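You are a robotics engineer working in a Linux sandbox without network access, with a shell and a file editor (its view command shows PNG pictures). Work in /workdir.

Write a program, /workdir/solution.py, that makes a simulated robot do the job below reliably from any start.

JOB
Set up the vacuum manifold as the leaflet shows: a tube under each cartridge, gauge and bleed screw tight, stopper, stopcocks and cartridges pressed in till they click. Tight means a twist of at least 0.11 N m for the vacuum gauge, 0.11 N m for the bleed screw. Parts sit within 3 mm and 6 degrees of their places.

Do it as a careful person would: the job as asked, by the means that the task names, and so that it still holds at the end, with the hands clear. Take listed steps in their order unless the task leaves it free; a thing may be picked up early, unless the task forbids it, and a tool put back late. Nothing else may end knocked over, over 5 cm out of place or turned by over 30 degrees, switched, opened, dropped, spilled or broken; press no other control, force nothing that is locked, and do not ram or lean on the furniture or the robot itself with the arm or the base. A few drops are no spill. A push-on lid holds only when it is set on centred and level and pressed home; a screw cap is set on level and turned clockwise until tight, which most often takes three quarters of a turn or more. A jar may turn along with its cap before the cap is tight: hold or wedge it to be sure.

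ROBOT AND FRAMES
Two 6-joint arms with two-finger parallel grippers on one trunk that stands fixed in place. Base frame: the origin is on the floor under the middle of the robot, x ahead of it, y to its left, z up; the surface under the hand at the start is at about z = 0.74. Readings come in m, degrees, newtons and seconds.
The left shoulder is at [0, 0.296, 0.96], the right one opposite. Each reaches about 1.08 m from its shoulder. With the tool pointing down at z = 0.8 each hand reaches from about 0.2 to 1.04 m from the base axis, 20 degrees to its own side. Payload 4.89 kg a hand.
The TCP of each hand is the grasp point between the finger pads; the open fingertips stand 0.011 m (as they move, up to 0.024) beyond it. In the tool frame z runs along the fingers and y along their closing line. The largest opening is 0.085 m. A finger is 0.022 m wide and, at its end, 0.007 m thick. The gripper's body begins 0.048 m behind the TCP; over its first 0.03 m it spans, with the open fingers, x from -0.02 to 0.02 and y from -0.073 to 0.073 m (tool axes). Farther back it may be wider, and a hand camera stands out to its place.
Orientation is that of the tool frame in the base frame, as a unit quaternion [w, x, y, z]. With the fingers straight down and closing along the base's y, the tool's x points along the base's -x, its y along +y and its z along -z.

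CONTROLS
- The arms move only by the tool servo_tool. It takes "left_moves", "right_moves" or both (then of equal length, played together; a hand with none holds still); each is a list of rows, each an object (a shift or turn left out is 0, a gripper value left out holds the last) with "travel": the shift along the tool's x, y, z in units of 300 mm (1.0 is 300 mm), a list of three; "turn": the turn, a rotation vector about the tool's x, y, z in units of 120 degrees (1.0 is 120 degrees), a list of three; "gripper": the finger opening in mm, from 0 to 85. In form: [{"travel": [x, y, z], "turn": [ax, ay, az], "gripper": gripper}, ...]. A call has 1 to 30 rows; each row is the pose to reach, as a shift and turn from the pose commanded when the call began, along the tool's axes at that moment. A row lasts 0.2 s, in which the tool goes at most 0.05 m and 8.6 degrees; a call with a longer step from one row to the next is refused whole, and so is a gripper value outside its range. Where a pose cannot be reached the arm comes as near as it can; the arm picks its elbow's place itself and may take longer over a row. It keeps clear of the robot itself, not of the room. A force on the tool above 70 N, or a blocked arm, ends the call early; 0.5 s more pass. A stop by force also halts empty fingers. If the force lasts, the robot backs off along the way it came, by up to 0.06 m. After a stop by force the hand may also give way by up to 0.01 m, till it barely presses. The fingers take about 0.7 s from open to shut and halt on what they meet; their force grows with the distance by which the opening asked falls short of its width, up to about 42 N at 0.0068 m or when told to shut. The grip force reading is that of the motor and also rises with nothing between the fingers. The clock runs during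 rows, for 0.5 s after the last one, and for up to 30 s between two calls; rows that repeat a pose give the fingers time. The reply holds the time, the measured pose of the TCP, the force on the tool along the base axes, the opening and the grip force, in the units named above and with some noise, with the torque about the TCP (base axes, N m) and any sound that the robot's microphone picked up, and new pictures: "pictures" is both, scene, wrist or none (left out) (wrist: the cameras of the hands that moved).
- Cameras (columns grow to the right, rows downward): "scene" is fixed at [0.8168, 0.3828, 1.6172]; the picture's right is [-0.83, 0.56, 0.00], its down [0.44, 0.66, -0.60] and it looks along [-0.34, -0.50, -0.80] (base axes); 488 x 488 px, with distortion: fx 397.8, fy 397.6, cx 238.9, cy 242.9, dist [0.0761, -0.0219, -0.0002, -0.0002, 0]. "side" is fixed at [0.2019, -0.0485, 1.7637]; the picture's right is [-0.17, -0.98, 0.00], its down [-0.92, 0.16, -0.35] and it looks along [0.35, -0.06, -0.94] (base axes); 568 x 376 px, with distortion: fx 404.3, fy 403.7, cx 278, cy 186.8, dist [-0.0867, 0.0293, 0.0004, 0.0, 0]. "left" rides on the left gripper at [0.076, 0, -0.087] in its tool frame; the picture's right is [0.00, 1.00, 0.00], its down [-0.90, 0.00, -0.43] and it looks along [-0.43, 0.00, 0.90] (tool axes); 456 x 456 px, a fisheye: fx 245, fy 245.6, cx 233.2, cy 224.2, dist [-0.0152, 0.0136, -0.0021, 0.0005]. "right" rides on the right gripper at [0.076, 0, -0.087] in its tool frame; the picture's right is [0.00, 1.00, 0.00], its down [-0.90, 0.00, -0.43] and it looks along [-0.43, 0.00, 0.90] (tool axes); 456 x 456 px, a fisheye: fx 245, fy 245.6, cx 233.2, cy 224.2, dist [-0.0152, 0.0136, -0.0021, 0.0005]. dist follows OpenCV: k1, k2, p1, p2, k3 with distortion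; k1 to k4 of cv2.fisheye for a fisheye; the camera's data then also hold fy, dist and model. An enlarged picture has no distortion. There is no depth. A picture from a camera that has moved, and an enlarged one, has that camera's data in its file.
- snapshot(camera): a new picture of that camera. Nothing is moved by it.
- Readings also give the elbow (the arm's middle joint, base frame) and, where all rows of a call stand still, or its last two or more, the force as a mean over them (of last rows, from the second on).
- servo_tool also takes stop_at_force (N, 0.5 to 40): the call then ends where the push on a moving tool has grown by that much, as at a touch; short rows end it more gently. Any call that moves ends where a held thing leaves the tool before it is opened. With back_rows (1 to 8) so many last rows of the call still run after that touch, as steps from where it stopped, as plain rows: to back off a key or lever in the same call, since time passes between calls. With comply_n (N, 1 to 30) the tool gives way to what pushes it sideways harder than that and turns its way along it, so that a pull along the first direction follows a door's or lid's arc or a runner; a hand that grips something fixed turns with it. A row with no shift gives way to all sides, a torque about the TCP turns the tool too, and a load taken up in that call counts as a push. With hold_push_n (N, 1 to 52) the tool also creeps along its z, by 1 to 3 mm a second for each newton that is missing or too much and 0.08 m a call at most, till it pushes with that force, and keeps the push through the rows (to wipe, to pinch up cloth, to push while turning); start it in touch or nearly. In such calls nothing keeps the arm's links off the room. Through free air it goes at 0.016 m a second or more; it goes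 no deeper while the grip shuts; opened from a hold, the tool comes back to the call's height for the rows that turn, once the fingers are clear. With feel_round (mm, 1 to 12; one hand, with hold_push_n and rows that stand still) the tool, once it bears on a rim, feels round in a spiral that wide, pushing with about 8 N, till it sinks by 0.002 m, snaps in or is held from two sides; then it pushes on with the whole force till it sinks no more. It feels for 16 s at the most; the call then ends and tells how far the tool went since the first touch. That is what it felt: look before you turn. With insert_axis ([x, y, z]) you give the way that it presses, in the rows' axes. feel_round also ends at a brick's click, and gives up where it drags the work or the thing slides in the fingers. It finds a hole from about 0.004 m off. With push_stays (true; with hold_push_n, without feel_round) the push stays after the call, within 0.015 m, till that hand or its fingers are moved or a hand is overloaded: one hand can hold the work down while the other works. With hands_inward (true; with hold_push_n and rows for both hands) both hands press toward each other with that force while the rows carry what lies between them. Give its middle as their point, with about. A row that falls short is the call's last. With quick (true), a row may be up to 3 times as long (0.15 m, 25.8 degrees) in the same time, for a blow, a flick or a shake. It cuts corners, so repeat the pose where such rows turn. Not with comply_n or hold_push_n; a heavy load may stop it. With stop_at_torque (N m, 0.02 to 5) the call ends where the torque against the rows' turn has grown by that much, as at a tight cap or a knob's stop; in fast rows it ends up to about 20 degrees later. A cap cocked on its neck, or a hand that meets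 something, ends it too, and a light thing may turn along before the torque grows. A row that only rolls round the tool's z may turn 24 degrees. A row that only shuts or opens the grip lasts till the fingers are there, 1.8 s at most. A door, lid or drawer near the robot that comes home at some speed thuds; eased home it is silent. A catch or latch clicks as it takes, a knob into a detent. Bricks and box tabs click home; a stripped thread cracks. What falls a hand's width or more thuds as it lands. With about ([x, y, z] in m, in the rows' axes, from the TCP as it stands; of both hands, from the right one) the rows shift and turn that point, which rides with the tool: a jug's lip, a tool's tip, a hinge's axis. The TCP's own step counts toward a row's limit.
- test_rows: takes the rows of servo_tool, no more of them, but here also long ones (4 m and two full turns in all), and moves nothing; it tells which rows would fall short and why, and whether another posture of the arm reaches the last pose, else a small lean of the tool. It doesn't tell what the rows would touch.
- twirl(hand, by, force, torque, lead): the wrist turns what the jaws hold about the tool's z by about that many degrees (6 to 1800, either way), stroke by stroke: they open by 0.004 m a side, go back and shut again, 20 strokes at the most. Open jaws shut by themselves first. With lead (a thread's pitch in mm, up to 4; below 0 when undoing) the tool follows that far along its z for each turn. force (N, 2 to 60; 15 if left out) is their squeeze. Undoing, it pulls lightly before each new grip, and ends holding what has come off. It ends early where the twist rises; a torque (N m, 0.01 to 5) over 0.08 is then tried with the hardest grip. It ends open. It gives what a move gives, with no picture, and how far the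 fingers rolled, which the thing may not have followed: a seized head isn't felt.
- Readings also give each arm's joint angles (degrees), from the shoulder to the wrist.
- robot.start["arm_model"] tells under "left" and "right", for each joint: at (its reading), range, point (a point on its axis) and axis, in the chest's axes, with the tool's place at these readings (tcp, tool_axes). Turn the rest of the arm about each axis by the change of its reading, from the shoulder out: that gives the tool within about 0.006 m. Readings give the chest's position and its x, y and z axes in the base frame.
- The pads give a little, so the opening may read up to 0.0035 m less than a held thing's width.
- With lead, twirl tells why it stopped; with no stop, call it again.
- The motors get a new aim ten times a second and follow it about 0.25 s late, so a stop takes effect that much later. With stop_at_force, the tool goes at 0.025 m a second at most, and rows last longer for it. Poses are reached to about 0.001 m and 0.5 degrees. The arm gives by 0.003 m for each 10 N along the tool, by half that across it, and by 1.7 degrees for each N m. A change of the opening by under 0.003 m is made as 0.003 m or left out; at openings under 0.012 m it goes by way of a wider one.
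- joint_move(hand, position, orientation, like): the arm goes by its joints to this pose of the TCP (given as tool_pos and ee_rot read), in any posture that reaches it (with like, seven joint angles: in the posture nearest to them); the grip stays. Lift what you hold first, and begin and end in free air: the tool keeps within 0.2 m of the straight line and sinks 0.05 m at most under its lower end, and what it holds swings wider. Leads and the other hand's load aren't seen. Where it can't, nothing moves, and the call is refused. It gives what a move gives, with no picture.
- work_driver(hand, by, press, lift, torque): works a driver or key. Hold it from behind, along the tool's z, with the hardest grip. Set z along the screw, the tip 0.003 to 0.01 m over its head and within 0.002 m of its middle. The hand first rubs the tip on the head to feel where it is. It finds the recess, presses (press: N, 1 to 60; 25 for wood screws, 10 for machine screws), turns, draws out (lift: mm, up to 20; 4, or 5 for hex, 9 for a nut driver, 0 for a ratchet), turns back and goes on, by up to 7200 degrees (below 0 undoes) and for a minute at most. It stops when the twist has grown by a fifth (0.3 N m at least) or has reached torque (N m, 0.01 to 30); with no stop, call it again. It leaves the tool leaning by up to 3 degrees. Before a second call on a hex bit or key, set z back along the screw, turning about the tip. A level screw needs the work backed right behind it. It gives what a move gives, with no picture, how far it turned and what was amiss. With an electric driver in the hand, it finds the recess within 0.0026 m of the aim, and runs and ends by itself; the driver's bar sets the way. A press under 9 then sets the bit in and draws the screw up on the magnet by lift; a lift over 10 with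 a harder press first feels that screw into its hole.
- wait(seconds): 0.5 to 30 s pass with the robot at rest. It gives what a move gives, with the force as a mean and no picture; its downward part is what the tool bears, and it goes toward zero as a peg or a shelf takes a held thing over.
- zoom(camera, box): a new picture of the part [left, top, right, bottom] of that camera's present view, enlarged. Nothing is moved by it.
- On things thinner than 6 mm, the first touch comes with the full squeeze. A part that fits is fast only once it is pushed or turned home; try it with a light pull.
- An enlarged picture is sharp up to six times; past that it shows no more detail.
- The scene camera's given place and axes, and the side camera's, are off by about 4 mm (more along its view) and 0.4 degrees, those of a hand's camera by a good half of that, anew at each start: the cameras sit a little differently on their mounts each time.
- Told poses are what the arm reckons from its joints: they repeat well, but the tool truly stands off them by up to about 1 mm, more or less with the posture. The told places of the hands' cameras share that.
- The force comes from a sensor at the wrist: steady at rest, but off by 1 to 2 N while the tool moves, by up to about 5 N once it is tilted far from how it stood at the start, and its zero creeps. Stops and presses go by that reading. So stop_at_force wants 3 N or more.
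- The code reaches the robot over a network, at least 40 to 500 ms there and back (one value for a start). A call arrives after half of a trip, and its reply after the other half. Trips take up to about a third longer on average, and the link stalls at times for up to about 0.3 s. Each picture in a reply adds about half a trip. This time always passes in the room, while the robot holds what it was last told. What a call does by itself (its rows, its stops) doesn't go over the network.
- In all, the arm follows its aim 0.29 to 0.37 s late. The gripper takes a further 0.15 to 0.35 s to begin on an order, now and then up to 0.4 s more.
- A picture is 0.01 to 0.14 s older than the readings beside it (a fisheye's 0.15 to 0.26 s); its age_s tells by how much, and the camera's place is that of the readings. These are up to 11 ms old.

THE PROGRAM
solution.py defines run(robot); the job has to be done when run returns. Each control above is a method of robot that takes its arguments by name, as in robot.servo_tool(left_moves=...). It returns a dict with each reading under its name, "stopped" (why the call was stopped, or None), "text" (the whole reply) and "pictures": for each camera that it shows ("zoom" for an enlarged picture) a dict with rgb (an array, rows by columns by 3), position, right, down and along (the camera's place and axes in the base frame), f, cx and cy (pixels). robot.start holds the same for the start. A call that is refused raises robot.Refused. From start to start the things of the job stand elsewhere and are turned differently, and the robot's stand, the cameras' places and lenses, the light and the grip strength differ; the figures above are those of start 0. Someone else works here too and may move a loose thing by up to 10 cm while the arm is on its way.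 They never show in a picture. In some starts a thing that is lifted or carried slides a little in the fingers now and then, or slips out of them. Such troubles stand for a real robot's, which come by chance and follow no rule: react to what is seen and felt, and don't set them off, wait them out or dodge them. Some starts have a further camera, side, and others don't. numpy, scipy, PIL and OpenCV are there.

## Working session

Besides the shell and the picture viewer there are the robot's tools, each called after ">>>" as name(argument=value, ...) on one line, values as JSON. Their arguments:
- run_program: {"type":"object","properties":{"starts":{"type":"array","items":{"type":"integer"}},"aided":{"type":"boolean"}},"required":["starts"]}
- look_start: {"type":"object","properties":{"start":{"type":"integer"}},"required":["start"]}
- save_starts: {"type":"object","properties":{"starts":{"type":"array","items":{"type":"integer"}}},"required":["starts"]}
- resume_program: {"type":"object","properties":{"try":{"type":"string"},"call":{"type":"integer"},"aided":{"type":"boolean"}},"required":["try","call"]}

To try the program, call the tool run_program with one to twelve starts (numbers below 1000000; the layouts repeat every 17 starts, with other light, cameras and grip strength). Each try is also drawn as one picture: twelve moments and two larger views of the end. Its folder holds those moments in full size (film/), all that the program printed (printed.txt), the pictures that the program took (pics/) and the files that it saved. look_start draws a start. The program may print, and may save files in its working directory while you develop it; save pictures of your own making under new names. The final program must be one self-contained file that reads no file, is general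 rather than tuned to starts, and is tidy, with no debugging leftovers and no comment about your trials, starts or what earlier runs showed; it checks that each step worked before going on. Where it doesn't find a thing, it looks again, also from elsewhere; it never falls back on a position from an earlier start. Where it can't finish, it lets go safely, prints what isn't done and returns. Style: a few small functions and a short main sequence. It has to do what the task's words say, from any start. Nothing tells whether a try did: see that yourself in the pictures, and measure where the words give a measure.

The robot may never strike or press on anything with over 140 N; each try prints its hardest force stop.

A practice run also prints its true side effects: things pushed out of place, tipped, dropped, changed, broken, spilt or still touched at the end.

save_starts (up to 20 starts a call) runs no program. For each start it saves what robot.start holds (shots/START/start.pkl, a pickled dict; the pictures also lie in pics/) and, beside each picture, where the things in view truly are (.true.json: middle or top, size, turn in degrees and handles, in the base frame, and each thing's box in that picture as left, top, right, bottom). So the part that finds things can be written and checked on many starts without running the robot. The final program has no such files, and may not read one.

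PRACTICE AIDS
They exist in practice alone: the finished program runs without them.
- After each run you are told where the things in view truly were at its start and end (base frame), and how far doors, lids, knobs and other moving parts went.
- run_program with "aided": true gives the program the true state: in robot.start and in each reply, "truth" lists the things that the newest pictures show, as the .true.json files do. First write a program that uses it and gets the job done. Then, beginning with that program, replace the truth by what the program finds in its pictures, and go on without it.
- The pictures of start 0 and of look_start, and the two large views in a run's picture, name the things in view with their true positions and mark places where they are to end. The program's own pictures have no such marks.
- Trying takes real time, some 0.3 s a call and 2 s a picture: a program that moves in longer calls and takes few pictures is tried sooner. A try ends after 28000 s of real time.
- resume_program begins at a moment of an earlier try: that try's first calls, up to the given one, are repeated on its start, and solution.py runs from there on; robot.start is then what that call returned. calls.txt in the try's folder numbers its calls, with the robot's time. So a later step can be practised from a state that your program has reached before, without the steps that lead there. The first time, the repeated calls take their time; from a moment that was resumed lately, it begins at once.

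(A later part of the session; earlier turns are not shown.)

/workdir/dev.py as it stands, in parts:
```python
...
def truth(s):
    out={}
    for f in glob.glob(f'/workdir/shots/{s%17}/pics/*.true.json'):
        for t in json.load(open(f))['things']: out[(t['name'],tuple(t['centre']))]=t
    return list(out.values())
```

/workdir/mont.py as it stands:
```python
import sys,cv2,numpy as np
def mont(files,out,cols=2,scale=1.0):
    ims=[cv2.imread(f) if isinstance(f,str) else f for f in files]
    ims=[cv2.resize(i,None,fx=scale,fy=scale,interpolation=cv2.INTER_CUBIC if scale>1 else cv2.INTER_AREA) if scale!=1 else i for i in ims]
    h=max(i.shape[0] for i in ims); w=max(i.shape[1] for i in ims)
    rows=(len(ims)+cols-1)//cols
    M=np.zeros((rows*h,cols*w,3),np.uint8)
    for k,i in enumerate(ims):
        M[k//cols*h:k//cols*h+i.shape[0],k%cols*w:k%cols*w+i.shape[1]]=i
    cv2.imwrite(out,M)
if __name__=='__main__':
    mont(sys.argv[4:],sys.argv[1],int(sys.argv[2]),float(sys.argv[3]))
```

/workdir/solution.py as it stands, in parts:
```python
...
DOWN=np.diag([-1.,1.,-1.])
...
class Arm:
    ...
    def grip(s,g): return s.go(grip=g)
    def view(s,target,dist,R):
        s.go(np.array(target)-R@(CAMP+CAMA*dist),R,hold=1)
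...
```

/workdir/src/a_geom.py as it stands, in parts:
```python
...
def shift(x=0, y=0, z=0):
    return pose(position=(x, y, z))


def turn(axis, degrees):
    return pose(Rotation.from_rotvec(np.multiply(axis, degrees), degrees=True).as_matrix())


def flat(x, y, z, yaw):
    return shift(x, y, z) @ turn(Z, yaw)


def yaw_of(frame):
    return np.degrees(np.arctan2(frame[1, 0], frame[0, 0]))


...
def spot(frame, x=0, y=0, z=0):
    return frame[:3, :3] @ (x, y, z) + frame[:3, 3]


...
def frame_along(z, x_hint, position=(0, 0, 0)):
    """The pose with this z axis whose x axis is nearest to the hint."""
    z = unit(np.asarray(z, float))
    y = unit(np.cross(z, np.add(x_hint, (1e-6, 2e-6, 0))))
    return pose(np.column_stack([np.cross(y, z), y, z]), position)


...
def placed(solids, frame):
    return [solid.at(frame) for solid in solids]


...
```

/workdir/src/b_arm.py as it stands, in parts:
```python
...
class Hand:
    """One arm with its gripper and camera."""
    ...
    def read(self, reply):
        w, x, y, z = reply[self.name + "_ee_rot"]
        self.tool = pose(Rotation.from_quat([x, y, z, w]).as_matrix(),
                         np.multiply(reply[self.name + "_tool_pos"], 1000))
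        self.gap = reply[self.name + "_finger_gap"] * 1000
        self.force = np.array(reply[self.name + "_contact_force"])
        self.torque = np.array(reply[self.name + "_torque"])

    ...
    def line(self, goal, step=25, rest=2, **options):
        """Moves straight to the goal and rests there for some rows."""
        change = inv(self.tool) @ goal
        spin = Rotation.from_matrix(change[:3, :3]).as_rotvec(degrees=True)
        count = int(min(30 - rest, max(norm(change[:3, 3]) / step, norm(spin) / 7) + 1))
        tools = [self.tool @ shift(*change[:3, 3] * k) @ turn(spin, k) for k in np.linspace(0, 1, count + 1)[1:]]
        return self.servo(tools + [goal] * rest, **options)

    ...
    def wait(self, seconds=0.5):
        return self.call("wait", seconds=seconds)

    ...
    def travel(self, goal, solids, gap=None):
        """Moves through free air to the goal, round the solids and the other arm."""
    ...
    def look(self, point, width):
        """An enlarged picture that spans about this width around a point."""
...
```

```bash
cd /workdir && cat src/c_see.py src/d_models.py dev.py
```

```text
# ---------------------------------------------------------------- pictures and edge fitting

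class View:
    """An enlarged picture with the true place of its camera."""

    def __init__(self, picture, hand):
        axes = np.column_stack([picture[name] for name in ("right", "down", "along")])
        self.told = pose(Rotation.from_matrix(axes).as_matrix(), np.multiply(picture["position"], 1000))
        self.hand, self.tool = hand, hand.tool
        self.focal, self.middle = picture["f"], np.array([picture["cx"], picture["cy"]])
        self.rgb = cv2.GaussianBlur(picture["rgb"].astype(np.float32), (0, 0), 0.8)
        self.shade = np.log(self.rgb + 25)
        self.size = np.array(self.rgb.shape[1::-1])
        keep(self, picture)  # DEV

    @property
    def frame(self):
        return self.told @ self.hand.mount_error

    @property
    def eye(self):
        return self.frame[:3, 3]

    def project(self, points):
        local = (points - self.eye) @ self.frame[:3, :3]
        return self.middle + self.focal * local[..., :2] / np.maximum(local[..., 2:], 1)

    def rays(self, pixels):
        slopes = (np.reshape(pixels, (-1, 2)) - self.middle) / self.focal
        return unit(np.column_stack([slopes, np.ones(len(slopes))]) @ self.frame[:3, :3].T)

    def on_level(self, pixels, height):
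        rays = self.rays(pixels)
        return self.eye + rays * ((height - self.eye[2]) / np.minimum(rays[:, 2:], -1e-3))

    def shows(self, points, margin=2):
        pixels = self.project(points)
        return np.all((pixels >= margin) & (pixels < self.size - 1 - margin), axis=-1)

    def sample(self, image, points):
        pixels = self.project(points).astype(np.float32)
        return cv2.remap(image, pixels[..., 0], pixels[..., 1], cv2.INTER_LINEAR, borderMode=cv2.BORDER_REPLICATE)

    def covered(self, points, solids):
        """Which of the points lie behind these solids."""
        to_eye = self.eye - points
        samples = points[:, None] + unit(to_eye)[:, None] * np.geomspace(1.5, 110, 30)[:, None]
        hidden = np.zeros(len(points), bool)
        for solid in solids:
            hidden |= (solid.distance(samples) < -0.25).any(1)
        return hidden


# An edge is a row of point, tangent and contrast: 1 where the left side, seen from above, is the
# brighter one, -1 where it is the darker one, 0 where it may be either.

def circle(x, y, z, radius, contrast, count=24):
    angles = np.arange(count) * 2 * np.pi / count
    cos, sin, one = np.cos(angles), np.sin(angles), np.ones(count)
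    return np.column_stack([x + radius * cos, y + radius * sin, z * one, -sin, cos, 0 * one, contrast * one])


def segment(start, end, contrast, spacing=5):
    length = norm(np.subtract(end, start))
    count = max(2, int(length / spacing))
    points = np.add(start, np.outer((np.arange(count) + 0.5) / count, np.subtract(end, start)))
    return np.column_stack([points, np.tile([*np.subtract(end, start) / length, contrast], (count, 1))])


def rectangle(x, y, z, contrast, spacing=5):
    corners = [(x[0], y[0], z), (x[1], y[0], z), (x[1], y[1], z), (x[0], y[1], z)]
    return np.vstack([segment(a, b, contrast, spacing) for a, b in zip(corners, corners[1:] + corners[:1])])


def measure_edges(view, edges, frame, span, hiders=()):
    """Looks across each edge for its place: points, normals, offsets and strengths (0 to 1)."""
    points, tangents = apply(frame, edges[:, :3]), edges[:, 3:6] @ frame[:3, :3].T
    seen = view.shows(points) & ~view.covered(points, hiders)
    points, tangents, contrast = points[seen], tangents[seen], edges[seen, 6:]
    if not len(points):
        return points, points, np.zeros(0), np.zeros(0)
    normals = unit(np.cross(points - view.eye, tangents))
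    pixel = norm(frame[:3, 3] - view.eye) / view.focal
    reach = max(span, 1.5 * pixel)
    step = max(0.5 * pixel, reach / 12)
    offsets = np.arange(-int(reach / step) - 4, int(reach / step) + 5) * step
    profiles = view.sample(view.shade, points[:, None] + normals[:, None] * offsets[:, None])
    slopes = ndimage.gaussian_filter1d(profiles, 1.2, axis=1, order=1) * max(1, 1.3 * pixel / step)
    rise = np.sqrt((slopes ** 2).mean(2)) * ((contrast == 0) | (contrast * slopes.sum(2) < 0))
    peaks = (rise >= np.roll(rise, 1, 1)) & (rise >= np.roll(rise, -1, 1)) & (np.abs(offsets) <= reach)
    strength = peaks * rise / (rise + 0.025)
    best = np.clip(np.argmax(strength * (1 - 0.4 * (offsets / reach) ** 2), axis=1), 1, len(offsets) - 2)
    rows = np.arange(len(points))
    left, top, right = (rise[rows, best + k] for k in (-1, 0, 1))
    fine = np.clip((right - left) / np.maximum(2 * (2 * top - left - right), 1e-9), -0.5, 0.5)
    return points, normals, offsets[best] + fine * step, strength[rows, best]


def robust_solve(matrix, offsets, strengths, scale, damping):
    solution = np.zeros(matrix.shape[1])
    for width in (2 * scale, scale, scale, scale / 2):
        weights = strengths ** 2 / (1 + ((offsets - matrix @ solution) / width) ** 2) ** 2
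        solution = np.linalg.solve(matrix.T * weights @ matrix + np.diag(damping), matrix.T * weights @ offsets)
    return solution


def motion_rows(frame, points, normals):
    """How far each edge moves for a small shift (mm) and turn (degrees) of the frame in its own axes."""
    arms, normals = apply(inv(frame), points), normals @ frame[:3, :3]
    return np.column_stack([normals, np.radians(np.cross(arms, normals))])


def nudged(frame, step):
    return frame @ shift(*step[:3]) @ turn(step[3:], 1)


UPRIGHT, ON_LEVEL, ANY_WAY = (1, 1, 1, 0, 0, 1), (1, 1, 0, 0, 0, 1), (1, 1, 1, 1, 1, 1)


def fit(views, model, frame, free, spans=(4, 2.5, 1.5, 0.8, 0.5), hiders=()):
    """Moves a model till its edges lie on those of the pictures. Gives its pose and a score of 0 to 1."""
    for span in spans:
        found = [measure_edges(view, model.edges(view, frame), frame, span, hiders) for view in views]
        points, normals, offsets, strengths = (np.concatenate(column) for column in zip(*found))
        if len(points) < 12:
            return frame, 0
        matrix = motion_rows(frame, points, normals) * free
        step = robust_solve(matrix, offsets, strengths, max(span / 2, 0.3), [0.02] * 3 + [0.002] * 3)
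        frame = nudged(frame, step)
    pixel = max(norm(frame[:3, 3] - view.eye) / view.focal for view in views)
    return frame, np.mean(strengths / (1 + ((offsets - matrix @ step) / max(0.3, 0.8 * pixel)) ** 4))


def search(view, model, level, yaws, cell=1.5):
    """The best places of a model's marks on their level, from a picture laid flat."""
    height = level + model.marks[0, 2]
    corners = view.on_level(np.array([(0, 0), (1, 0), (0, 1), (1, 1)]) * view.size, height)[:, :2]
    low = np.maximum(corners.min(0), view.eye[:2] - 400)
    shape = [fft.next_fast_len(int(n)) for n in (np.minimum(corners.max(0), view.eye[:2] + 400) - low) / cell + 1]
    grid = np.dstack([*(np.indices(shape) * cell + low[:, None, None]), np.full(shape, height)])
    flatten = cv2.GaussianBlur(view.sample(view.shade, grid).mean(2), (0, 0), 0.7)
    slope = np.gradient(flatten, axis=0) + 1j * np.gradient(flatten, axis=1)
    field = fft.fft2(slope / (np.abs(slope) + 0.04) * view.shows(grid, 4))
    found = []
    for yaw in yaws:
        spin = np.exp(1j * np.radians(yaw))
        places, normals = (model.marks[:, 0:2] @ (1, 1j) * spin / cell, model.marks[:, 3:5] @ (1j, -1) * spin)
        stamp = np.zeros(shape, np.complex64)
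        np.add.at(stamp, (np.rint(places.real).astype(int) % shape[0], np.rint(places.imag).astype(int) % shape[1]),
                  normals * model.marks[:, 6])
        scores = fft.ifft2(field * fft.fft2(stamp).conj()).real / len(places)
        peak = np.unravel_index(scores.argmax(), shape)
        found.append((scores.max(), flat(*(low + np.multiply(peak, cell)), level, yaw)))
    return [frame for _, frame in sorted(found, key=lambda item: -item[0])]


# ---------------------------------------------------------------- the things
# Large things have x along their row of holes (gauge end first), y away from the printed numbers
# and their origin in the middle of their underside.

PORTS = np.arange(-70, 71, 28)
TUBE_SEATS = np.arange(-76, 77, 38)
BOSS = 119


class Fixture:
    """A large thing: its solids, its marks (edges on one level, to search by) and further edges."""

    def __init__(self, solids, marks, more=()):
        self.solids, self.marks = solids, np.vstack(marks)
        self.outline = np.vstack([self.marks, *more])

    def edges(self, view, frame):
        return self.outline[~view.covered(apply(frame, self.outline[:, :3]), placed(self.solids, frame))]


LID = Fixture(
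    [box((-145, 145), (-38, 38), (0, 14)), box((-88, 88), (-12.5, 12.5), (14, 30)),
     cylinder(10, 14, 26, -BOSS), cylinder(10, 14, 26, BOSS)],
    [circle(x, 0, 30, 11, -1, 32) for x in PORTS[:5]] + [circle(x, 0, 30, 4.5, 1, 8) for x in PORTS[:5]]
    + [circle(PORTS[5], 0, 30, 2.8, -1, 16)])
RACK = Fixture(
    [box((-98, 98), (-14, 14), (4, 45)), box((-138, 138), (-14, 14), (0, 4)),
     box((-104, -98), (-31, 31), (0, 76)), box((98, 104), (-31, 31), (0, 76))],
    [circle(x, 0, 45, 8.7, -1) for x in PORTS] + [rectangle((-90, 90), (-14, 14), 45, 1, 8)[np.r_[:22, 25:47]]])
TANK = Fixture(
    [box((-149, 149), (-50, 50), (0, 4))],
    [rectangle((-149, 149), (-50, 50), 4, -1), rectangle((-136, -95), (-49, -39), 4, 1, 2)]
    + [segment((x - 2, -40, 4), (x - 2, -48, 4), 1, 2) for x in PORTS]
    + [segment((x + 2, -48, 4), (x + 2, -40, 4), 1, 2) for x in PORTS])
STAND = Fixture(
    [box((-99, 99), (-25, 25), (0, 32))],
    [circle(x, 0, 79, 8, 1) for x in TUBE_SEATS] + [circle(x, 0, 79, 6.5, -1, 12) for x in TUBE_SEATS])
PLATE = Fixture(
    [box((-96, 96), (-68, 68), (0, 12))],
    [circle(x, y, 12, 3, -1, 10) for x in np.arange(-2, 3) * 39.2 for y in (47, 0)]
    + [circle(-78.4, -47, 12, 3, -1, 10), circle(0, -47, 12, 5.5, -1, 12), circle(78.4, -47, 12, 5.5, -1, 12)])


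import glob,json,pickle,time,sys
import numpy as np, cv2
from mont import mont
np.set_printoptions(precision=2,suppress=True,linewidth=170)
def keep(*a): pass
def trace(*a): pass
def note(*a): pass
for f in sorted(glob.glob('/workdir/src/[a-y]_*.py')): exec(compile(open(f).read(),f,'exec'))
class FakeHand:
    def __init__(s): s.mount_error=np.eye(4); s.tool=np.eye(4); s.gap=85; s.load=[]
def loadview(path,hand=None):
    path=path.replace('.png','').replace('.json','')
    c=json.load(open(path+'.json')); c['rgb']=cv2.imread(path+'.png')[:,:,::-1].copy()
    v=View(c,hand or FakeHand()); v.tool=v.told@inv(CAMERA); v.raw=c['rgb']; return v
def draw(v,items,scale=1.0,gamma=0.7):
    im=np.ascontiguousarray((255*(v.raw[:,:,::-1]/255.)**gamma).astype(np.uint8))
    im=cv2.resize(im,None,fx=scale,fy=scale,interpolation=cv2.INTER_CUBIC)
    for model,T,*col in items:
        for u in v.project(apply(T,model.edges(v,T)[:,:3])):
            u=(u+.5)*scale-.5
            if np.abs(u).max()<5000: cv2.circle(im,(int(u[0]*16),int(u[1]*16)),12,col[0] if col else (255,0,255),-1,cv2.LINE_AA,4)
    return im
def truth(s):
    out={}
    for f in glob.glob(f'/workdir/shots/{s%17}/pics/*.true.json'):
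        for t in json.load(open(f))['things']: out[(t['name'],tuple(t['centre']))]=t
    return list(out.values())
```

```bash
cd /workdir && ls runs shots exp v | head -120; cat exp/lib0.py | head -80; cat shots/0/pics/000_scene.true.json | head -60
```

```text
exp:
e1.py
e2.py
e3.py
e4.py
lib0.py

runs:
002_start0
003_start0
005_start13
006_start1
006_start11
006_start12
006_start14
006_start15
006_start16
006_start4
006_start5
006_start8
007_start4

shots:
0
1
10
1001
11
12
13
14
15
16
17
2
20005
3
300007
32
34
4
49
5
6
7
8
9

v:
a.png
b.png
c.png
s0_left.png
s0_right.png
s0_scene.png
s0_side.png
import numpy as np, cv2, time
from scipy.spatial.transform import Rotation as Rot
DOWN=np.diag([-1.,1.,-1.])
def rotz(d): return Rot.from_euler('z',d,degrees=True).as_matrix()
def roty(d): return Rot.from_euler('y',d,degrees=True).as_matrix()
def rotx(d): return Rot.from_euler('x',d,degrees=True).as_matrix()
def down(yaw=0,tilt=0): return rotz(yaw)@DOWN@roty(tilt)
CAMP=np.array([0.076,0,-0.087]); CAMA=np.array([-0.43,0,0.903])
class Arm:
    def __init__(s,robot,side):
        s.r=robot; s.side=side; s.take(robot.start); s.cam=robot.start['pictures'].get(side); s.sync()
    def sync(s): s.cp,s.cR=s.p.copy(),s.R.copy()
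    def take(s,r):
        s.last=r
        s.p=np.array(r[s.side+'_tool_pos']); q=r[s.side+'_ee_rot']; s.R=Rot.from_quat([q[1],q[2],q[3],q[0]]).as_matrix()
        s.gap=r[s.side+'_finger_gap']; s.F=np.array(r[s.side+'_contact_force']); s.T=np.array(r[s.side+'_torque']); s.q=r[s.side+'_joint angles']
        if s.side in r.get('pictures',{}): s.cam=r['pictures'][s.side]
        return r
    def rows(s,p,R,step=0.048,ang=8.3):
        d=s.cR.T@(np.array(p)-s.cp); w=Rot.from_matrix(s.cR.T@R).as_rotvec(degrees=True)
        n=max(1,int(np.ceil(max(np.linalg.norm(d)/step,np.linalg.norm(w)/ang))))
        return [dict(travel=list(d*k/n/0.3),turn=list(w*k/n/120)) for k in range(1,n+1)]
    def go(s,p=None,R=None,grip=None,step=0.048,ang=8.3,hold=0,**kw):
        p=s.cp if p is None else np.array(p,float); R=s.cR if R is None else R
        rows=s.rows(p,R,step,ang)
        if len(rows)+hold>30:
            w=Rot.from_matrix(s.cR.T@R).as_rotvec()
            s.go((s.cp+p)/2,s.cR@Rot.from_rotvec(w/2).as_matrix(),grip,step,ang)
            return s.go(p,R,grip,step,ang,hold,**kw)
        rows+= [dict(rows[-1]) for _ in range(hold)]
        if grip is not None:
            for r in rows: r['gripper']=grip
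        r=s.take(s.r.servo_tool(**{s.side+'_moves':rows},**kw))
        s.cp,s.cR=p.copy(),R.copy()
        if r['stopped'] or np.linalg.norm(s.p-p)>0.004 or kw.get('hold_push_n'):
            print('STOP',r['stopped'],np.round(s.p-p,4)); s.sync()
        return r
    def grip(s,g): return s.go(grip=g)
    def view(s,target,dist,R):
        s.go(np.array(target)-R@(CAMP+CAMA*dist),R,hold=1)
    def zoom(s,pt,times):
        c=s.cam; v=s.R.T@(np.array(pt)-s.p)-CAMP
        x,y,z=v[1],v@np.array([-0.903,0,-0.43]),v@CAMA
        r=np.hypot(x,y); th=np.arctan2(r,z); u=c['cx']+c['f']*th*x/max(r,1e-9); w=c['cy']+c['f']*th*y/max(r,1e-9)
        h=228/times
        return s.r.zoom(camera=s.side,box=[int(max(0,u-h)),int(max(0,w-h)),int(min(456,u+h)),int(min(456,w+h))])
{"time_s": 0.0, "things": [{"name": "manifold tank", "centre": [0.616, -0.025, 0.788], "size": [0.318, 0.1, 0.097], "yaw": -92.0, "tilt": 0, "foot_top_z": [0.74, 0.837], "box": [174, 248, 273, 383]}, {"name": "collection rack", "centre": [0.723, -0.024, 0.778], "size": [0.276, 0.062, 0.076], "yaw": -91.0, "tilt": 0, "foot_top_z": [0.74, 0.816], "box": [141, 283, 214, 394]}, {"name": "manifold lid", "centre": [0.498, -0.024, 0.755], "size": [0.29, 0.076, 0.03], "yaw": -87.0, "tilt": 0, "foot_top_z": [0.74, 0.77], "box": [214, 245, 309, 343]}, {"name": "collection tube", "centre": [0.484, 0.203, 0.781], "size": [0.016, 0.016, 0.075], "yaw": -93.0, "tilt": 0, "foot_top_z": [0.744, 0.819], "box": [321, 345, 332, 361]}, {"name": "collection tube", "centre": [0.522, 0.201, 0.781], "size": [0.016, 0.016, 0.075], "yaw": -93.0, "tilt": 0, "foot_top_z": [0.744, 0.819], "box": [306, 354, 318, 370]}, {"name": "collection tube", "centre": [0.56, 0.198, 0.781], "size": [0.016, 0.016, 0.075], "yaw": -93.0, "tilt": 0, "foot_top_z":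 [0.744, 0.819], "box": [292, 363, 302, 379]}, {"name": "collection tube", "centre": [0.598, 0.196, 0.781], "size": [0.016, 0.016, 0.075], "yaw": -93.0, "tilt": 0, "foot_top_z": [0.744, 0.819], "box": [277, 373, 287, 388]}, {"name": "collection tube", "centre": [0.636, 0.194, 0.781], "size": [0.016, 0.016, 0.075], "yaw": -93.0, "tilt": 0, "foot_top_z": [0.744, 0.819], "box": [261, 382, 271, 398]}, {"name": "red stopcock", "centre": [0.752, -0.328, 0.745], "size": [0.013, 0.02, 0.035], "yaw": -109.0, "tilt": 90, "foot_top_z": [0.736, 0.755], "box": [108, 251, 122, 258]}, {"name": "red cartridge", "centre": [0.448, -0.382, 0.749], "size": [0.021, 0.021, 0.073], "yaw": -104.0, "tilt": 87, "foot_top_z": [0.737, 0.761], "box": [199, 187, 210, 207]}, {"name": "yellow stopcock", "centre": [0.408, -0.158, 0.745], "size": [0.013, 0.02, 0.035], "yaw": 19.0, "tilt": 90, "foot_top_z": [0.736, 0.755], "box": [251, 234, 263, 244]}, {"name": "yellow cartridge", "centre": [0.814, -0.105, 0.749], "size": [0.021, 0.021, 0.073], "yaw": -107.0, "tilt": 87, "foot_top_z": [0.737, 0.761], "box": [123, 317, 134, 347]}, {"name": "green stopcock", "centre": [0.742, -0.437, 0.745], "size": [0.013, 0.02, 0.035], "yaw": 43.0, "tilt": 90, "foot_top_z": [0.736, 0.755], "box": [96, 222, 109, 230]}, {"name": "green cartridge", "centre": [0.532, -0.228, 0.749], "size": [0.021, 0.021, 0.073], "yaw": -171.0, "tilt": 87, "foot_top_z": [0.737, 0.761], "box": [192, 235, 216, 253]}, {"name": "blue stopcock", "centre": [0.576, -0.449, 0.745], "size": [0.013, 0.02, 0.035], "yaw": 83.0, "tilt": 90, "foot_top_z": [0.736, 0.755], "box": [148, 196, 160, 204]}, {"name": "blue cartridge", "centre": [0.727, -0.219, 0.749], "size": [0.021, 0.021, 0.073], "yaw": 52.0, "tilt": 88, "foot_top_z": [0.733, 0.765], "box": [126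, 272, 155, 283]}]}
```

View /workdir/start0/pics/000_side.png

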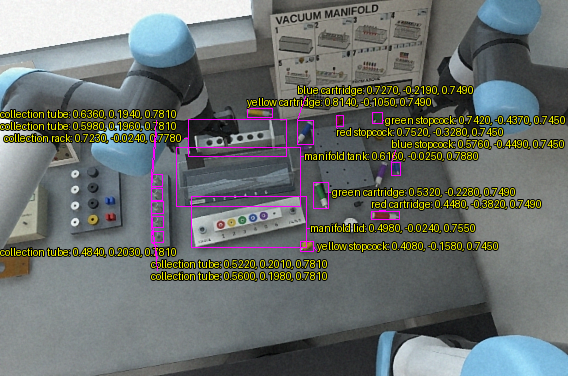

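View /workdir/start0/pics/000_scene.png

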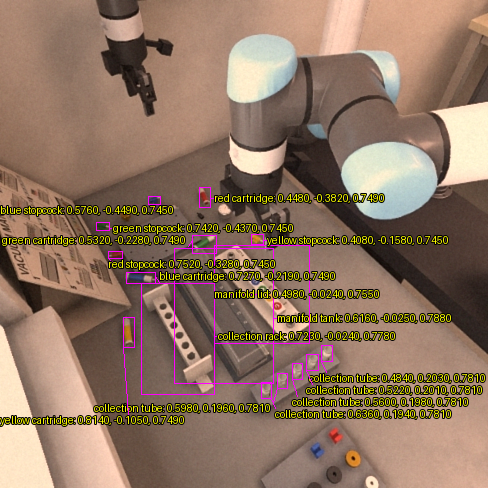

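```bash
cd /workdir && python3 -c "
from dev import *
for s in range(17):
    t=truth(s); d={}
    for x in t: d.setdefault(x['name'],[]).append(x)
    def f(n): 
        if n not in d: return '-'
        x=d[n][0]; return '(%d,%d,%d)'%(x['centre'][0]*1000,x['centre'][1]*1000,x['yaw'])
    tubes=np.array([x['centre'] for x in d.get('collection tube',[])])*1000
    print(s,'tank',f('manifold tank'),'rack',f('collection rack'),'lid',f('manifold lid'),'stand',tubes.mean(0)[:2].round() if len(tubes) else None,d['collection tube'][0]['yaw'] if len(tubes) else None)
"; ls runs/003_start0/pics | head -50; ls runs/007_start4/pics | head -50; ls runs/006_start1/pics
```

```text
0 tank (616,-25,-92) rack (723,-24,-91) lid (498,-24,-87) stand [560. 198.] -93.0
1 tank (632,-31,-90) rack (730,-30,-90) lid (400,157,88) stand [671. 198.] -82.0
2 tank (665,-100,-90) rack (769,-56,-93) lid (463,52,-73) stand [676. 178.] -90.0
3 tank (709,-42,-88) rack (816,-20,-88) lid (593,-40,-90) stand [730. 197.] -98.0
4 tank (594,-22,-93) rack (735,40,-86) lid (472,-21,-89) stand [550. 219.] -114.0
5 tank (611,-40,-91) rack (819,-6,42) lid (423,82,-82) stand [731. 199.] -66.0
6 tank (665,-50,-90) rack (780,-30,-90) lid (463,8,96) stand [749. 162.] -94.0
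7 tank (713,-31,-88) rack (830,-30,-90) lid (558,-34,-82) stand [685. 223.] -75.0
8 tank (715,-50,-90) rack (822,-13,-90) lid (490,26,-16) stand [734. 188.] -85.0
9 tank (609,-47,-91) rack (721,26,-88) lid (406,-26,-61) stand [550. 227.] -110.0
10 tank (715,-50,-90) rack (830,-30,-90) lid (486,-120,3) stand [613. 166.] -89.0
11 tank (671,-93,-91) rack (813,-53,-89) lid (544,-70,-90) stand [679. 183.] -72.0
12 tank (705,-54,-88) rack (830,-30,-90) lid (595,-25,-89) stand [769. 230.] -91.0
13 tank (715,-50,-90) rack (852,6,-92) lid (486,98,70) stand [768. 198.] -87.0
14 tank (726,-30,-89) rack (827,4,-89) lid (521,37,-66) stand [760. 229.] -103.0
15 tank (818,-22,-88) rack (926,-37,-89) lid (647,144,104) stand [871. 213.] -97.0
16 tank (615,-50,-90) rack (726,-18,-87) lid (411,-61,74) stand [664. 187.] -100.0
000_left.json
000_left.png
000_right.json
000_right.png
000_scene.json
000_scene.png
000_side.json
000_side.png
003_zoom.json
003_zoom.png
006_zoom.json
006_zoom.png
008_zoom.json
008_zoom.png
010_zoom.json
010_zoom.png
013_zoom.json
013_zoom.png
015_zoom.json
015_zoom.png
019_zoom.json
019_zoom.png
021_zoom.json
021_zoom.png
023_zoom.json
023_zoom.png
026_zoom.json
026_zoom.png
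028_zoom.json
028_zoom.png
030_zoom.json
030_zoom.png
000_left.json
000_left.png
000_right.json
000_right.png
000_scene.json
000_scene.png
000_side.json
000_side.png
004_zoom.json
004_zoom.png
008_zoom.json
008_zoom.png
012_zoom.json
012_zoom.png
015_zoom.json
015_zoom.png
019_zoom.json
019_zoom.png
023_zoom.json
023_zoom.png
026_zoom.json
026_zoom.png
030_zoom.json
030_zoom.png
034_zoom.json
034_zoom.png
040_zoom.json
040_zoom.png
044_zoom.json
044_zoom.png
048_zoom.json
048_zoom.png
051_zoom.json
051_zoom.png
055_zoom.json
055_zoom.png
000_left.json
000_left.png
000_right.json
000_right.png
000_scene.json
000_scene.png
000_side.json
000_side.png
002_right.json
002_right.png
003_zoom.json
003_zoom.png
004_zoom.json
004_zoom.png
006_right.json
006_right.png
007_zoom.json
007_zoom.png
008_zoom.json
008_zoom.png
012_zoom.json
012_zoom.png
016_zoom.json
016_zoom.png
018_left.json
018_left.png
020_zoom.json
020_zoom.png
021_zoom.json
021_zoom.png
022_left.json
022_left.png
023_zoom.json
023_zoom.png
024_zoom.json
024_zoom.png
026_left.json
026_left.png
027_zoom.json
027_zoom.png
```

```bash
cd /workdir && python3 mont.py v/a.png 4 0.8 runs/003_start0/pics/0*_zoom.png && python3 mont.py v/b.png 5 0.7 runs/007_start4/pics/0*_zoom.png; cat runs/003_start0/calls.txt | head -40
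```

```text
1 2.1 s servo_tool
2 4.7 s servo_tool
3 4.8 s zoom
4 6.7 s servo_tool
5 6.8 s zoom
6 8.9 s servo_tool
7 8.9 s zoom
8 10.2 s servo_tool
9 10.3 s zoom
10 12.6 s servo_tool
11 12.7 s zoom
12 14.8 s servo_tool
13 14.8 s zoom
14 16.9 s servo_tool
15 19.5 s servo_tool
16 19.6 s zoom
17 20.9 s servo_tool
18 21.1 s zoom
19 22.6 s servo_tool
20 22.6 s zoom
21 24.5 s servo_tool
22 24.6 s zoom
23 26.7 s servo_tool
24 26.8 s zoom
25 28.7 s servo_tool
26 28.8 s zoom
```

View /workdir/v/a.png

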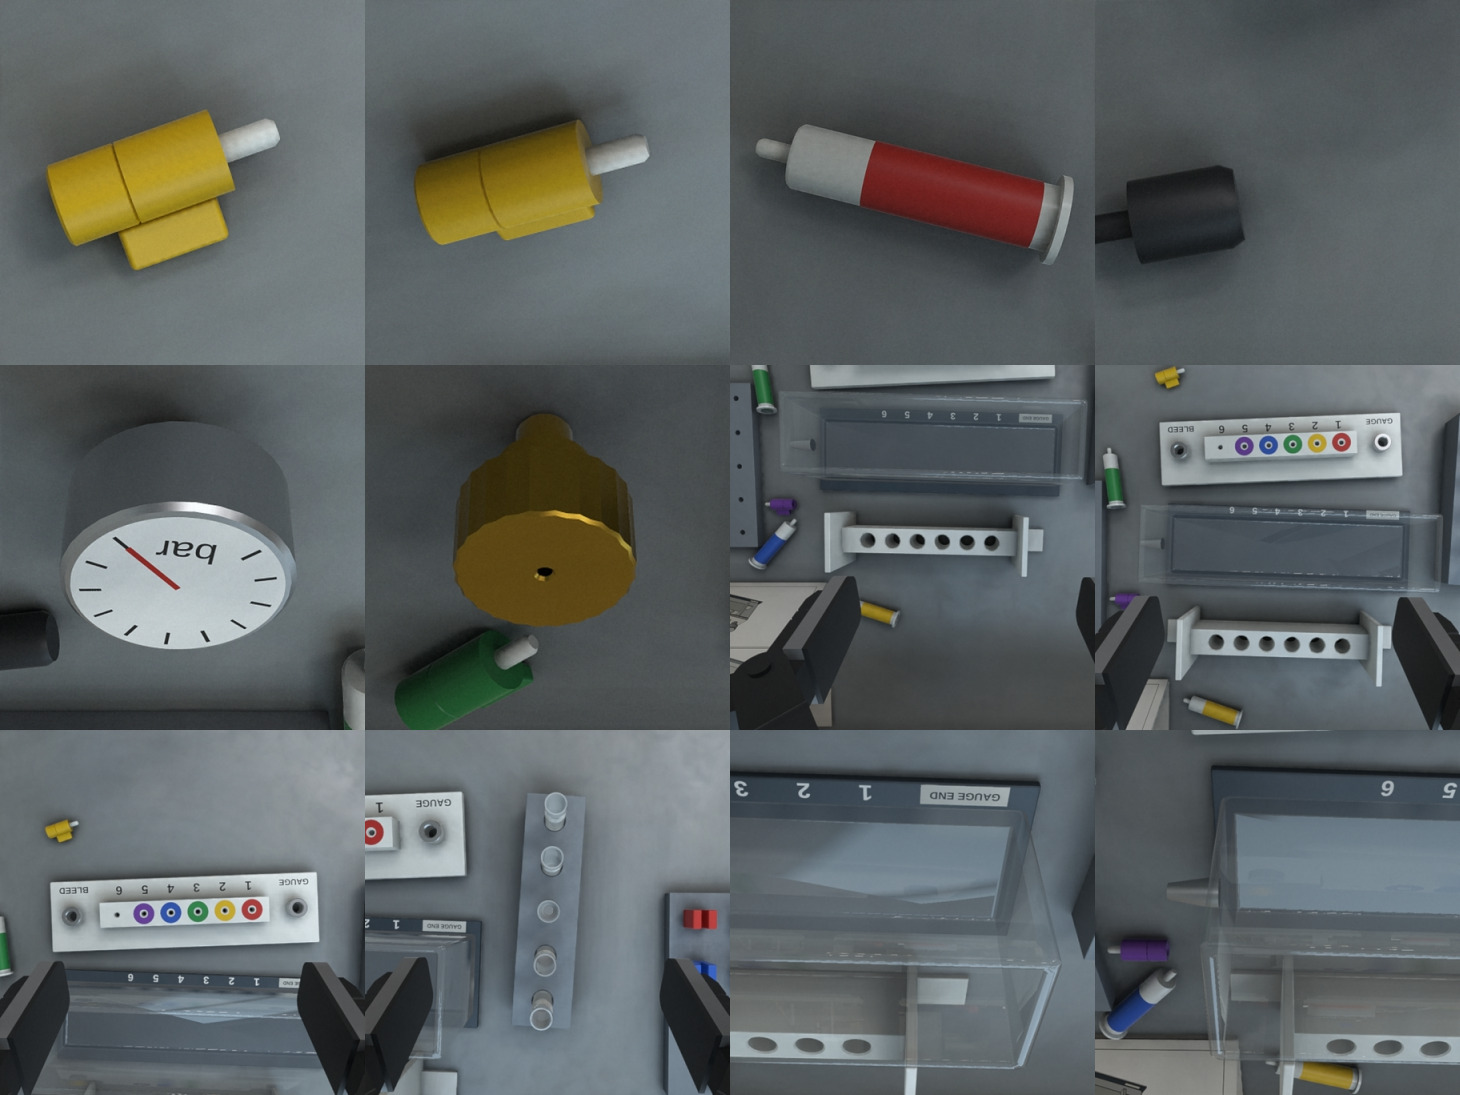

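View /workdir/v/b.png

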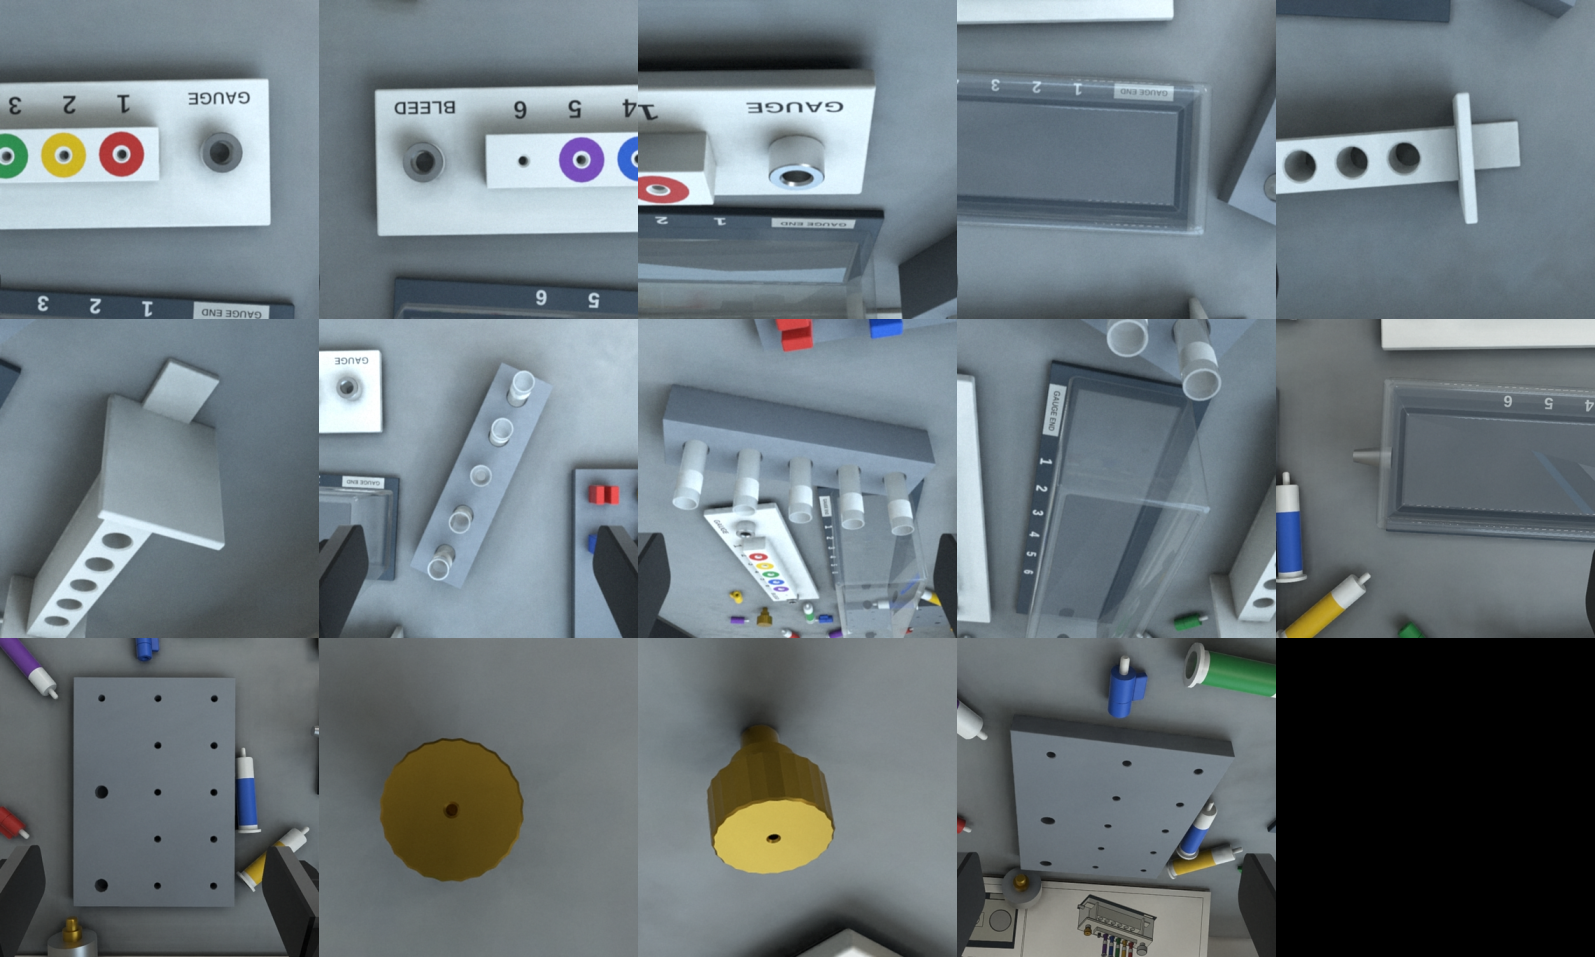

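```bash
cd /workdir && ls runs/005_start13/pics; cat exp/e3.py | head -40; python3 mont.py v/a.png 4 0.8 runs/005_start13/pics/0*_zoom.png shots/{1,2,3,4}/pics/000_left.png
```

```text
000_left.json
000_left.png
000_right.json
000_right.png
000_scene.json
000_scene.png
000_side.json
000_side.png
008_zoom.json
008_zoom.png
010_zoom.json
010_zoom.png
013_zoom.json
013_zoom.png
016_zoom.json
016_zoom.png
018_zoom.json
018_zoom.png
019_zoom.json
019_zoom.png
022_zoom.json
022_zoom.png
023_zoom.json
023_zoom.png
024_right.json
024_right.png
ODD={(0.558,0.059):[(0.765,-0.375)],(0.551,0.102):[(0.80,-0.405)],(0.473,0.036):[(0.80,-0.455),(0.83,-0.185)],(0.608,0.098):[(0.775,-0.335),(0.72,-0.255)],
     (0.56,-0.003):[(0.83,-0.35)],(0.557,0.065):[(0.77,-0.305)],(0.538,0.158):[(0.735,-0.16)],(0.557,0.063):[(0.51,-0.285)]}
def run(robot):
    L,R=Arm(robot,'left'),Arm(robot,'right')
    odd=[v for k,v in ODD.items() if np.hypot(*(L.p[:2]-k))<0.0009]
    L.go([0.45,0.3,1.1],down())
    for p in ([0.55,-0.28,1.1],[0.74,-0.28,1.1]):
        R.go(p,down(),hold=1,pictures='wrist')
        robot.zoom(camera='right',box=[20,10,250,240]); robot.zoom(camera='right',box=[206,10,436,240])
    for x,y in sum(odd,[]):
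        R.go([x-0.05,y,0.95],down()); R.go([x-0.03,y,0.87],down(),hold=1); R.zoom([x,y,0.76],4)
        R.go([x-0.05,y,0.95],down()); R.go([x-0.1,max(y,-0.4)+0.1,0.95],down(-60),hold=1); R.zoom([x,y,0.76],5)
    R.go([0.45,-0.35,1.1],down())
    for p in ([0.55,0.06,1.1],[0.74,0.06,1.1]):
        L.go(p,down(),hold=1,pictures='wrist')
        robot.zoom(camera='left',box=[20,10,250,240]); robot.zoom(camera='left',box=[206,10,436,240])
    L.go([0.76,0.06,1.12],down(0,-15),hold=1,pictures='wrist'); robot.zoom(camera='left',box=[113,50,343,280])
```

View /workdir/v/a.png

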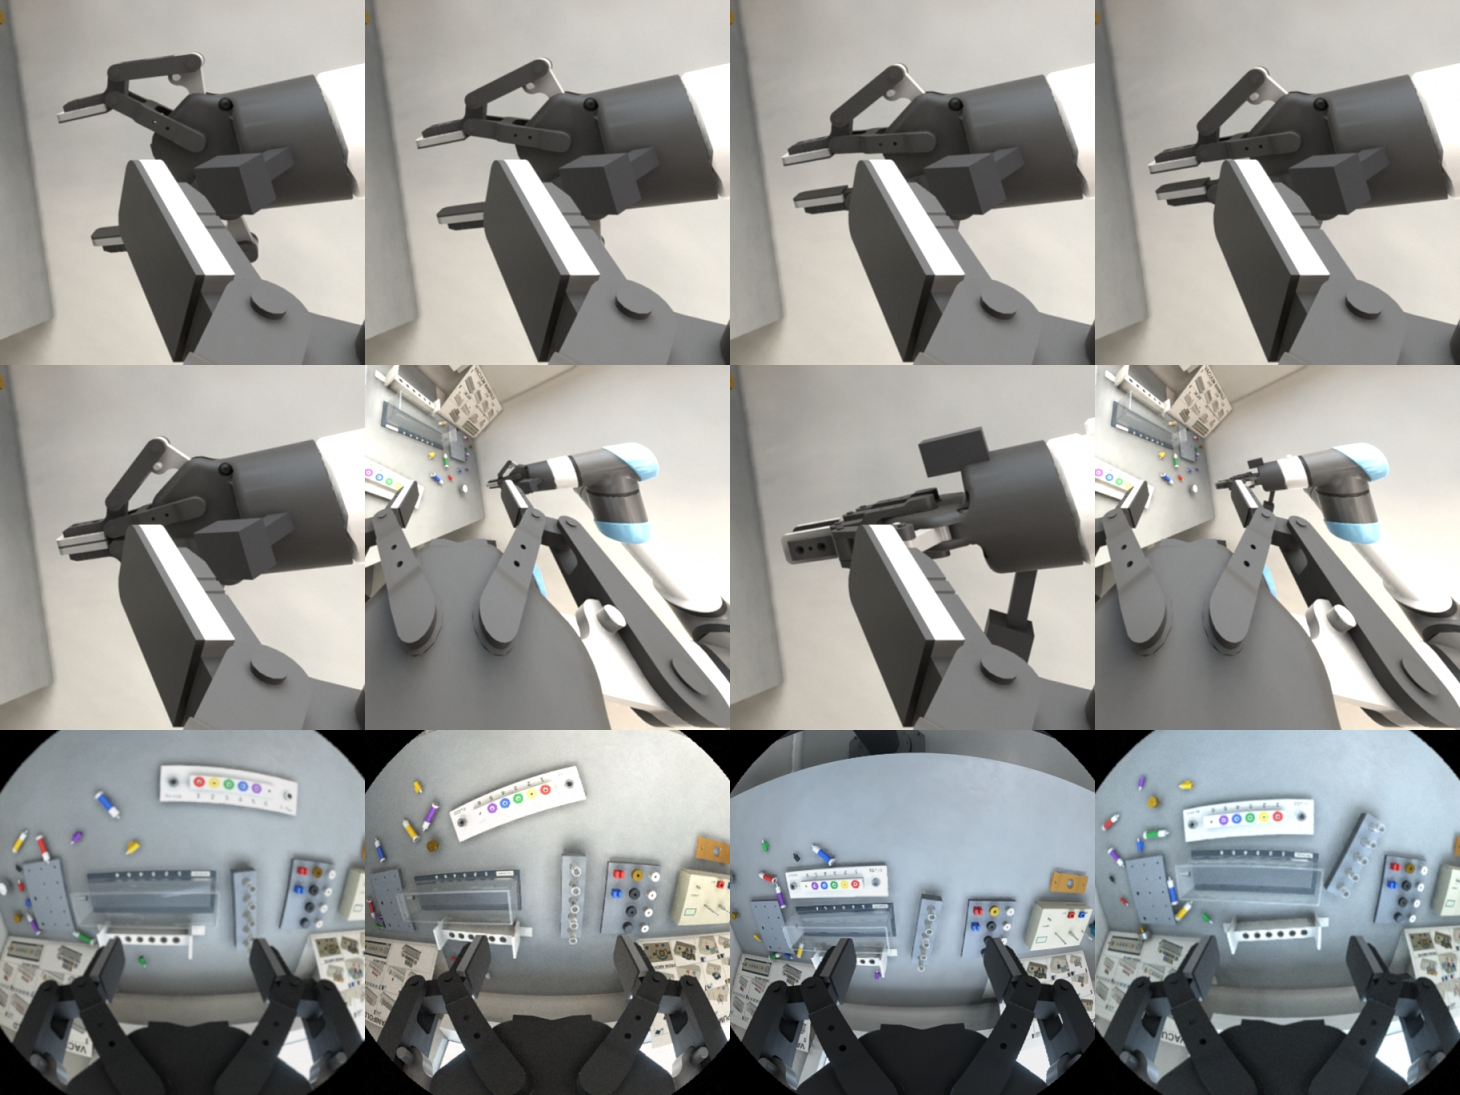

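```bash
cd /workdir && cat > build.py <<'EOF'
"""python3 build.py [final | exp/file.py | -] [state.pkl]"""
import glob,sys,base64,re
what=sys.argv[1] if len(sys.argv)>1 else '-'
files=sorted(glob.glob('/workdir/src/[a-z]_*.py'))
text='\n\n\n'.join(open(f).read().strip('\n') for f in files)+'\n'
if what=='final':
    text=''.join(l for l in text.splitlines(True) if not l.rstrip().endswith('# DEV'))
else:
    text+='\n\n'+open('/workdir/devhooks.py').read()
    if len(sys.argv)>2: text+='\nSTATE=%r\n'%base64.b64encode(open(sys.argv[2],'rb').read())
    if what!='-': text+='\n\n'+open(what).read()
open('/workdir/solution.py','w').write(text)
print(len(text.splitlines()),'lines')
EOF
cat > devhooks.py <<'EOF'
import pickle, base64, time, traceback, re
np.set_printoptions(precision=2, suppress=True, linewidth=200)
STATE=None
_S={'t':0,'n':0,'pic':0}
def _log(s):
    with open('log.txt','a') as f: f.write(s+'\n')
def note(*a):
    _log('## '+' '.join(('%.2f'%x if isinstance(x,float) else str(x)) for x in a))
def brief(T):
    return '(%.1f %.1f %.1f yaw %.1f tilt %.1f)'%(*T[:3,3],yaw_of(T),np.degrees(np.arccos(np.clip(T[2,2],-1,1))))
def trace(hand,control,args,reply):
    _S['n']+=1; _S['t']=reply['time_s']
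    a={k:(len(v) if k.endswith('_moves') else v) for k,v in args.items()}
    extra=[l for l in reply['text'].split('\n') if not re.match(r'(time_s|left_|right_|chest)',l) and l.strip()]
    _log('%d %.1fs %s %s %s -> %s gap %.1f F%s T%s %s %s'%(_S['n'],reply['time_s'],hand.name[0],control[:5],' '.join('%s=%s'%(k.replace('left_','').replace('right_',''),v) for k,v in a.items()),brief(hand.tool),hand.gap,hand.force.round(1),hand.torque.round(2),reply['stopped'] or '',' | '.join(extra)[:400]))
def keep(view,picture):
    _S['n']+=1; _S['pic']+=1; view.number=_S['n']
    _log('%d zoom %s f=%.0f'%(_S['n'],view.hand.name[0],view.focal))
    with open('views.pkl','ab') as f: pickle.dump(dict(n=_S['n'],hand=view.hand.name,tool=view.tool,gap=view.hand.gap,mount=view.hand.mount_error,told=view.told,other=(view.hand.other.tool,view.hand.other.gap)),f)
EOF
cat > exp/e5.py <<'EOF'
def room_solids(plate):
    lean=turn(Y,30.5)
    solids=[box((-450,700),(-400,1600),(-100,0)),box((-900,700),(-400,-278),(0,1500)),box((364,700),(-400,1600),(0,1500)),
            box((272,400),(191,1600),(160,208)),box((0,10),(-271,149),(0,312)).at(shift(134)@lean)]
    return placed(solids,plate)
def run(robot):
    L,R=Hand(robot,'left'),Hand(robot,'right'); L.other,R.other=R,L
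    T={t['name']:t for t in robot.start['truth']}
    lid=flat(*np.multiply(T['manifold lid']['centre'][:2],1000),740,T['manifold lid']['yaw'])
    tank=flat(*np.multiply(T['manifold tank']['centre'][:2],1000),740,T['manifold tank']['yaw'])@shift(-10)
    pickle.dump(robot.start['truth'],open('truth.pkl','wb'))
    room=room_solids(flat(636,-307,740,0))+[box((-150,150),(-50,50),(0,100)).at(tank)]
    park={L:shift(430,330,1050)@DOWN,R:shift(430,-330,1050)@DOWN}
    for h in (L,R): h.travel(park[h],room)
    for h in (L,R):
        h.wait(0.5)
        h.look(spot(h.tool,0,42,0),50); h.look(spot(h.tool,0,-42,0),50)
        h.grip(30); h.wait(0.5); h.look(spot(h.tool,0,0,10),60); h.grip(85)
        for yaw,tx,ty in ((0,0,0),(80,0,0),(-80,0,0),(h.chain.side*160,0,0),(0,0,-35),(0,0,25),(0,-h.chain.side*35,0)):
            Rm=turn(Z,yaw)@DOWN@turn(X,tx)@turn(Y,ty)
            goal=shift(*spot(lid,0,0,30))@Rm@shift(-40,0,-120)
            try: h.travel(goal,room)
            except Trouble as e: note(yaw,tx,ty,e); continue
            h.wait(0.5); h.look(spot(lid,0,0,30),200)
        h.travel(park[h],room)
    # close approach
    c=np.array([430,-40,900.])
    pick=frame_along((0,1,-1),(0,1,1),c)@shift(0,0,-19); put=frame_along((0,-1,-1),(-1,0,0),c)@shift(0,0,-24.5-27)
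    R.travel(pick,room,gap=13); L.travel(put@shift(z=-70),room,gap=25)
    for d in (50,30,15,0,-8):
        L.line(put@shift(z=-d),step=10); note('approach',d,(inv(put)@L.tool)[:3,3],(inv(pick)@R.tool)[:3,3])
        if d in (50,0): L.look(c,120); R.look(c,120)
    L.line(put@shift(z=-90))
EOF
python3 build.py exp/e5.py
```

```text
589 lines
```

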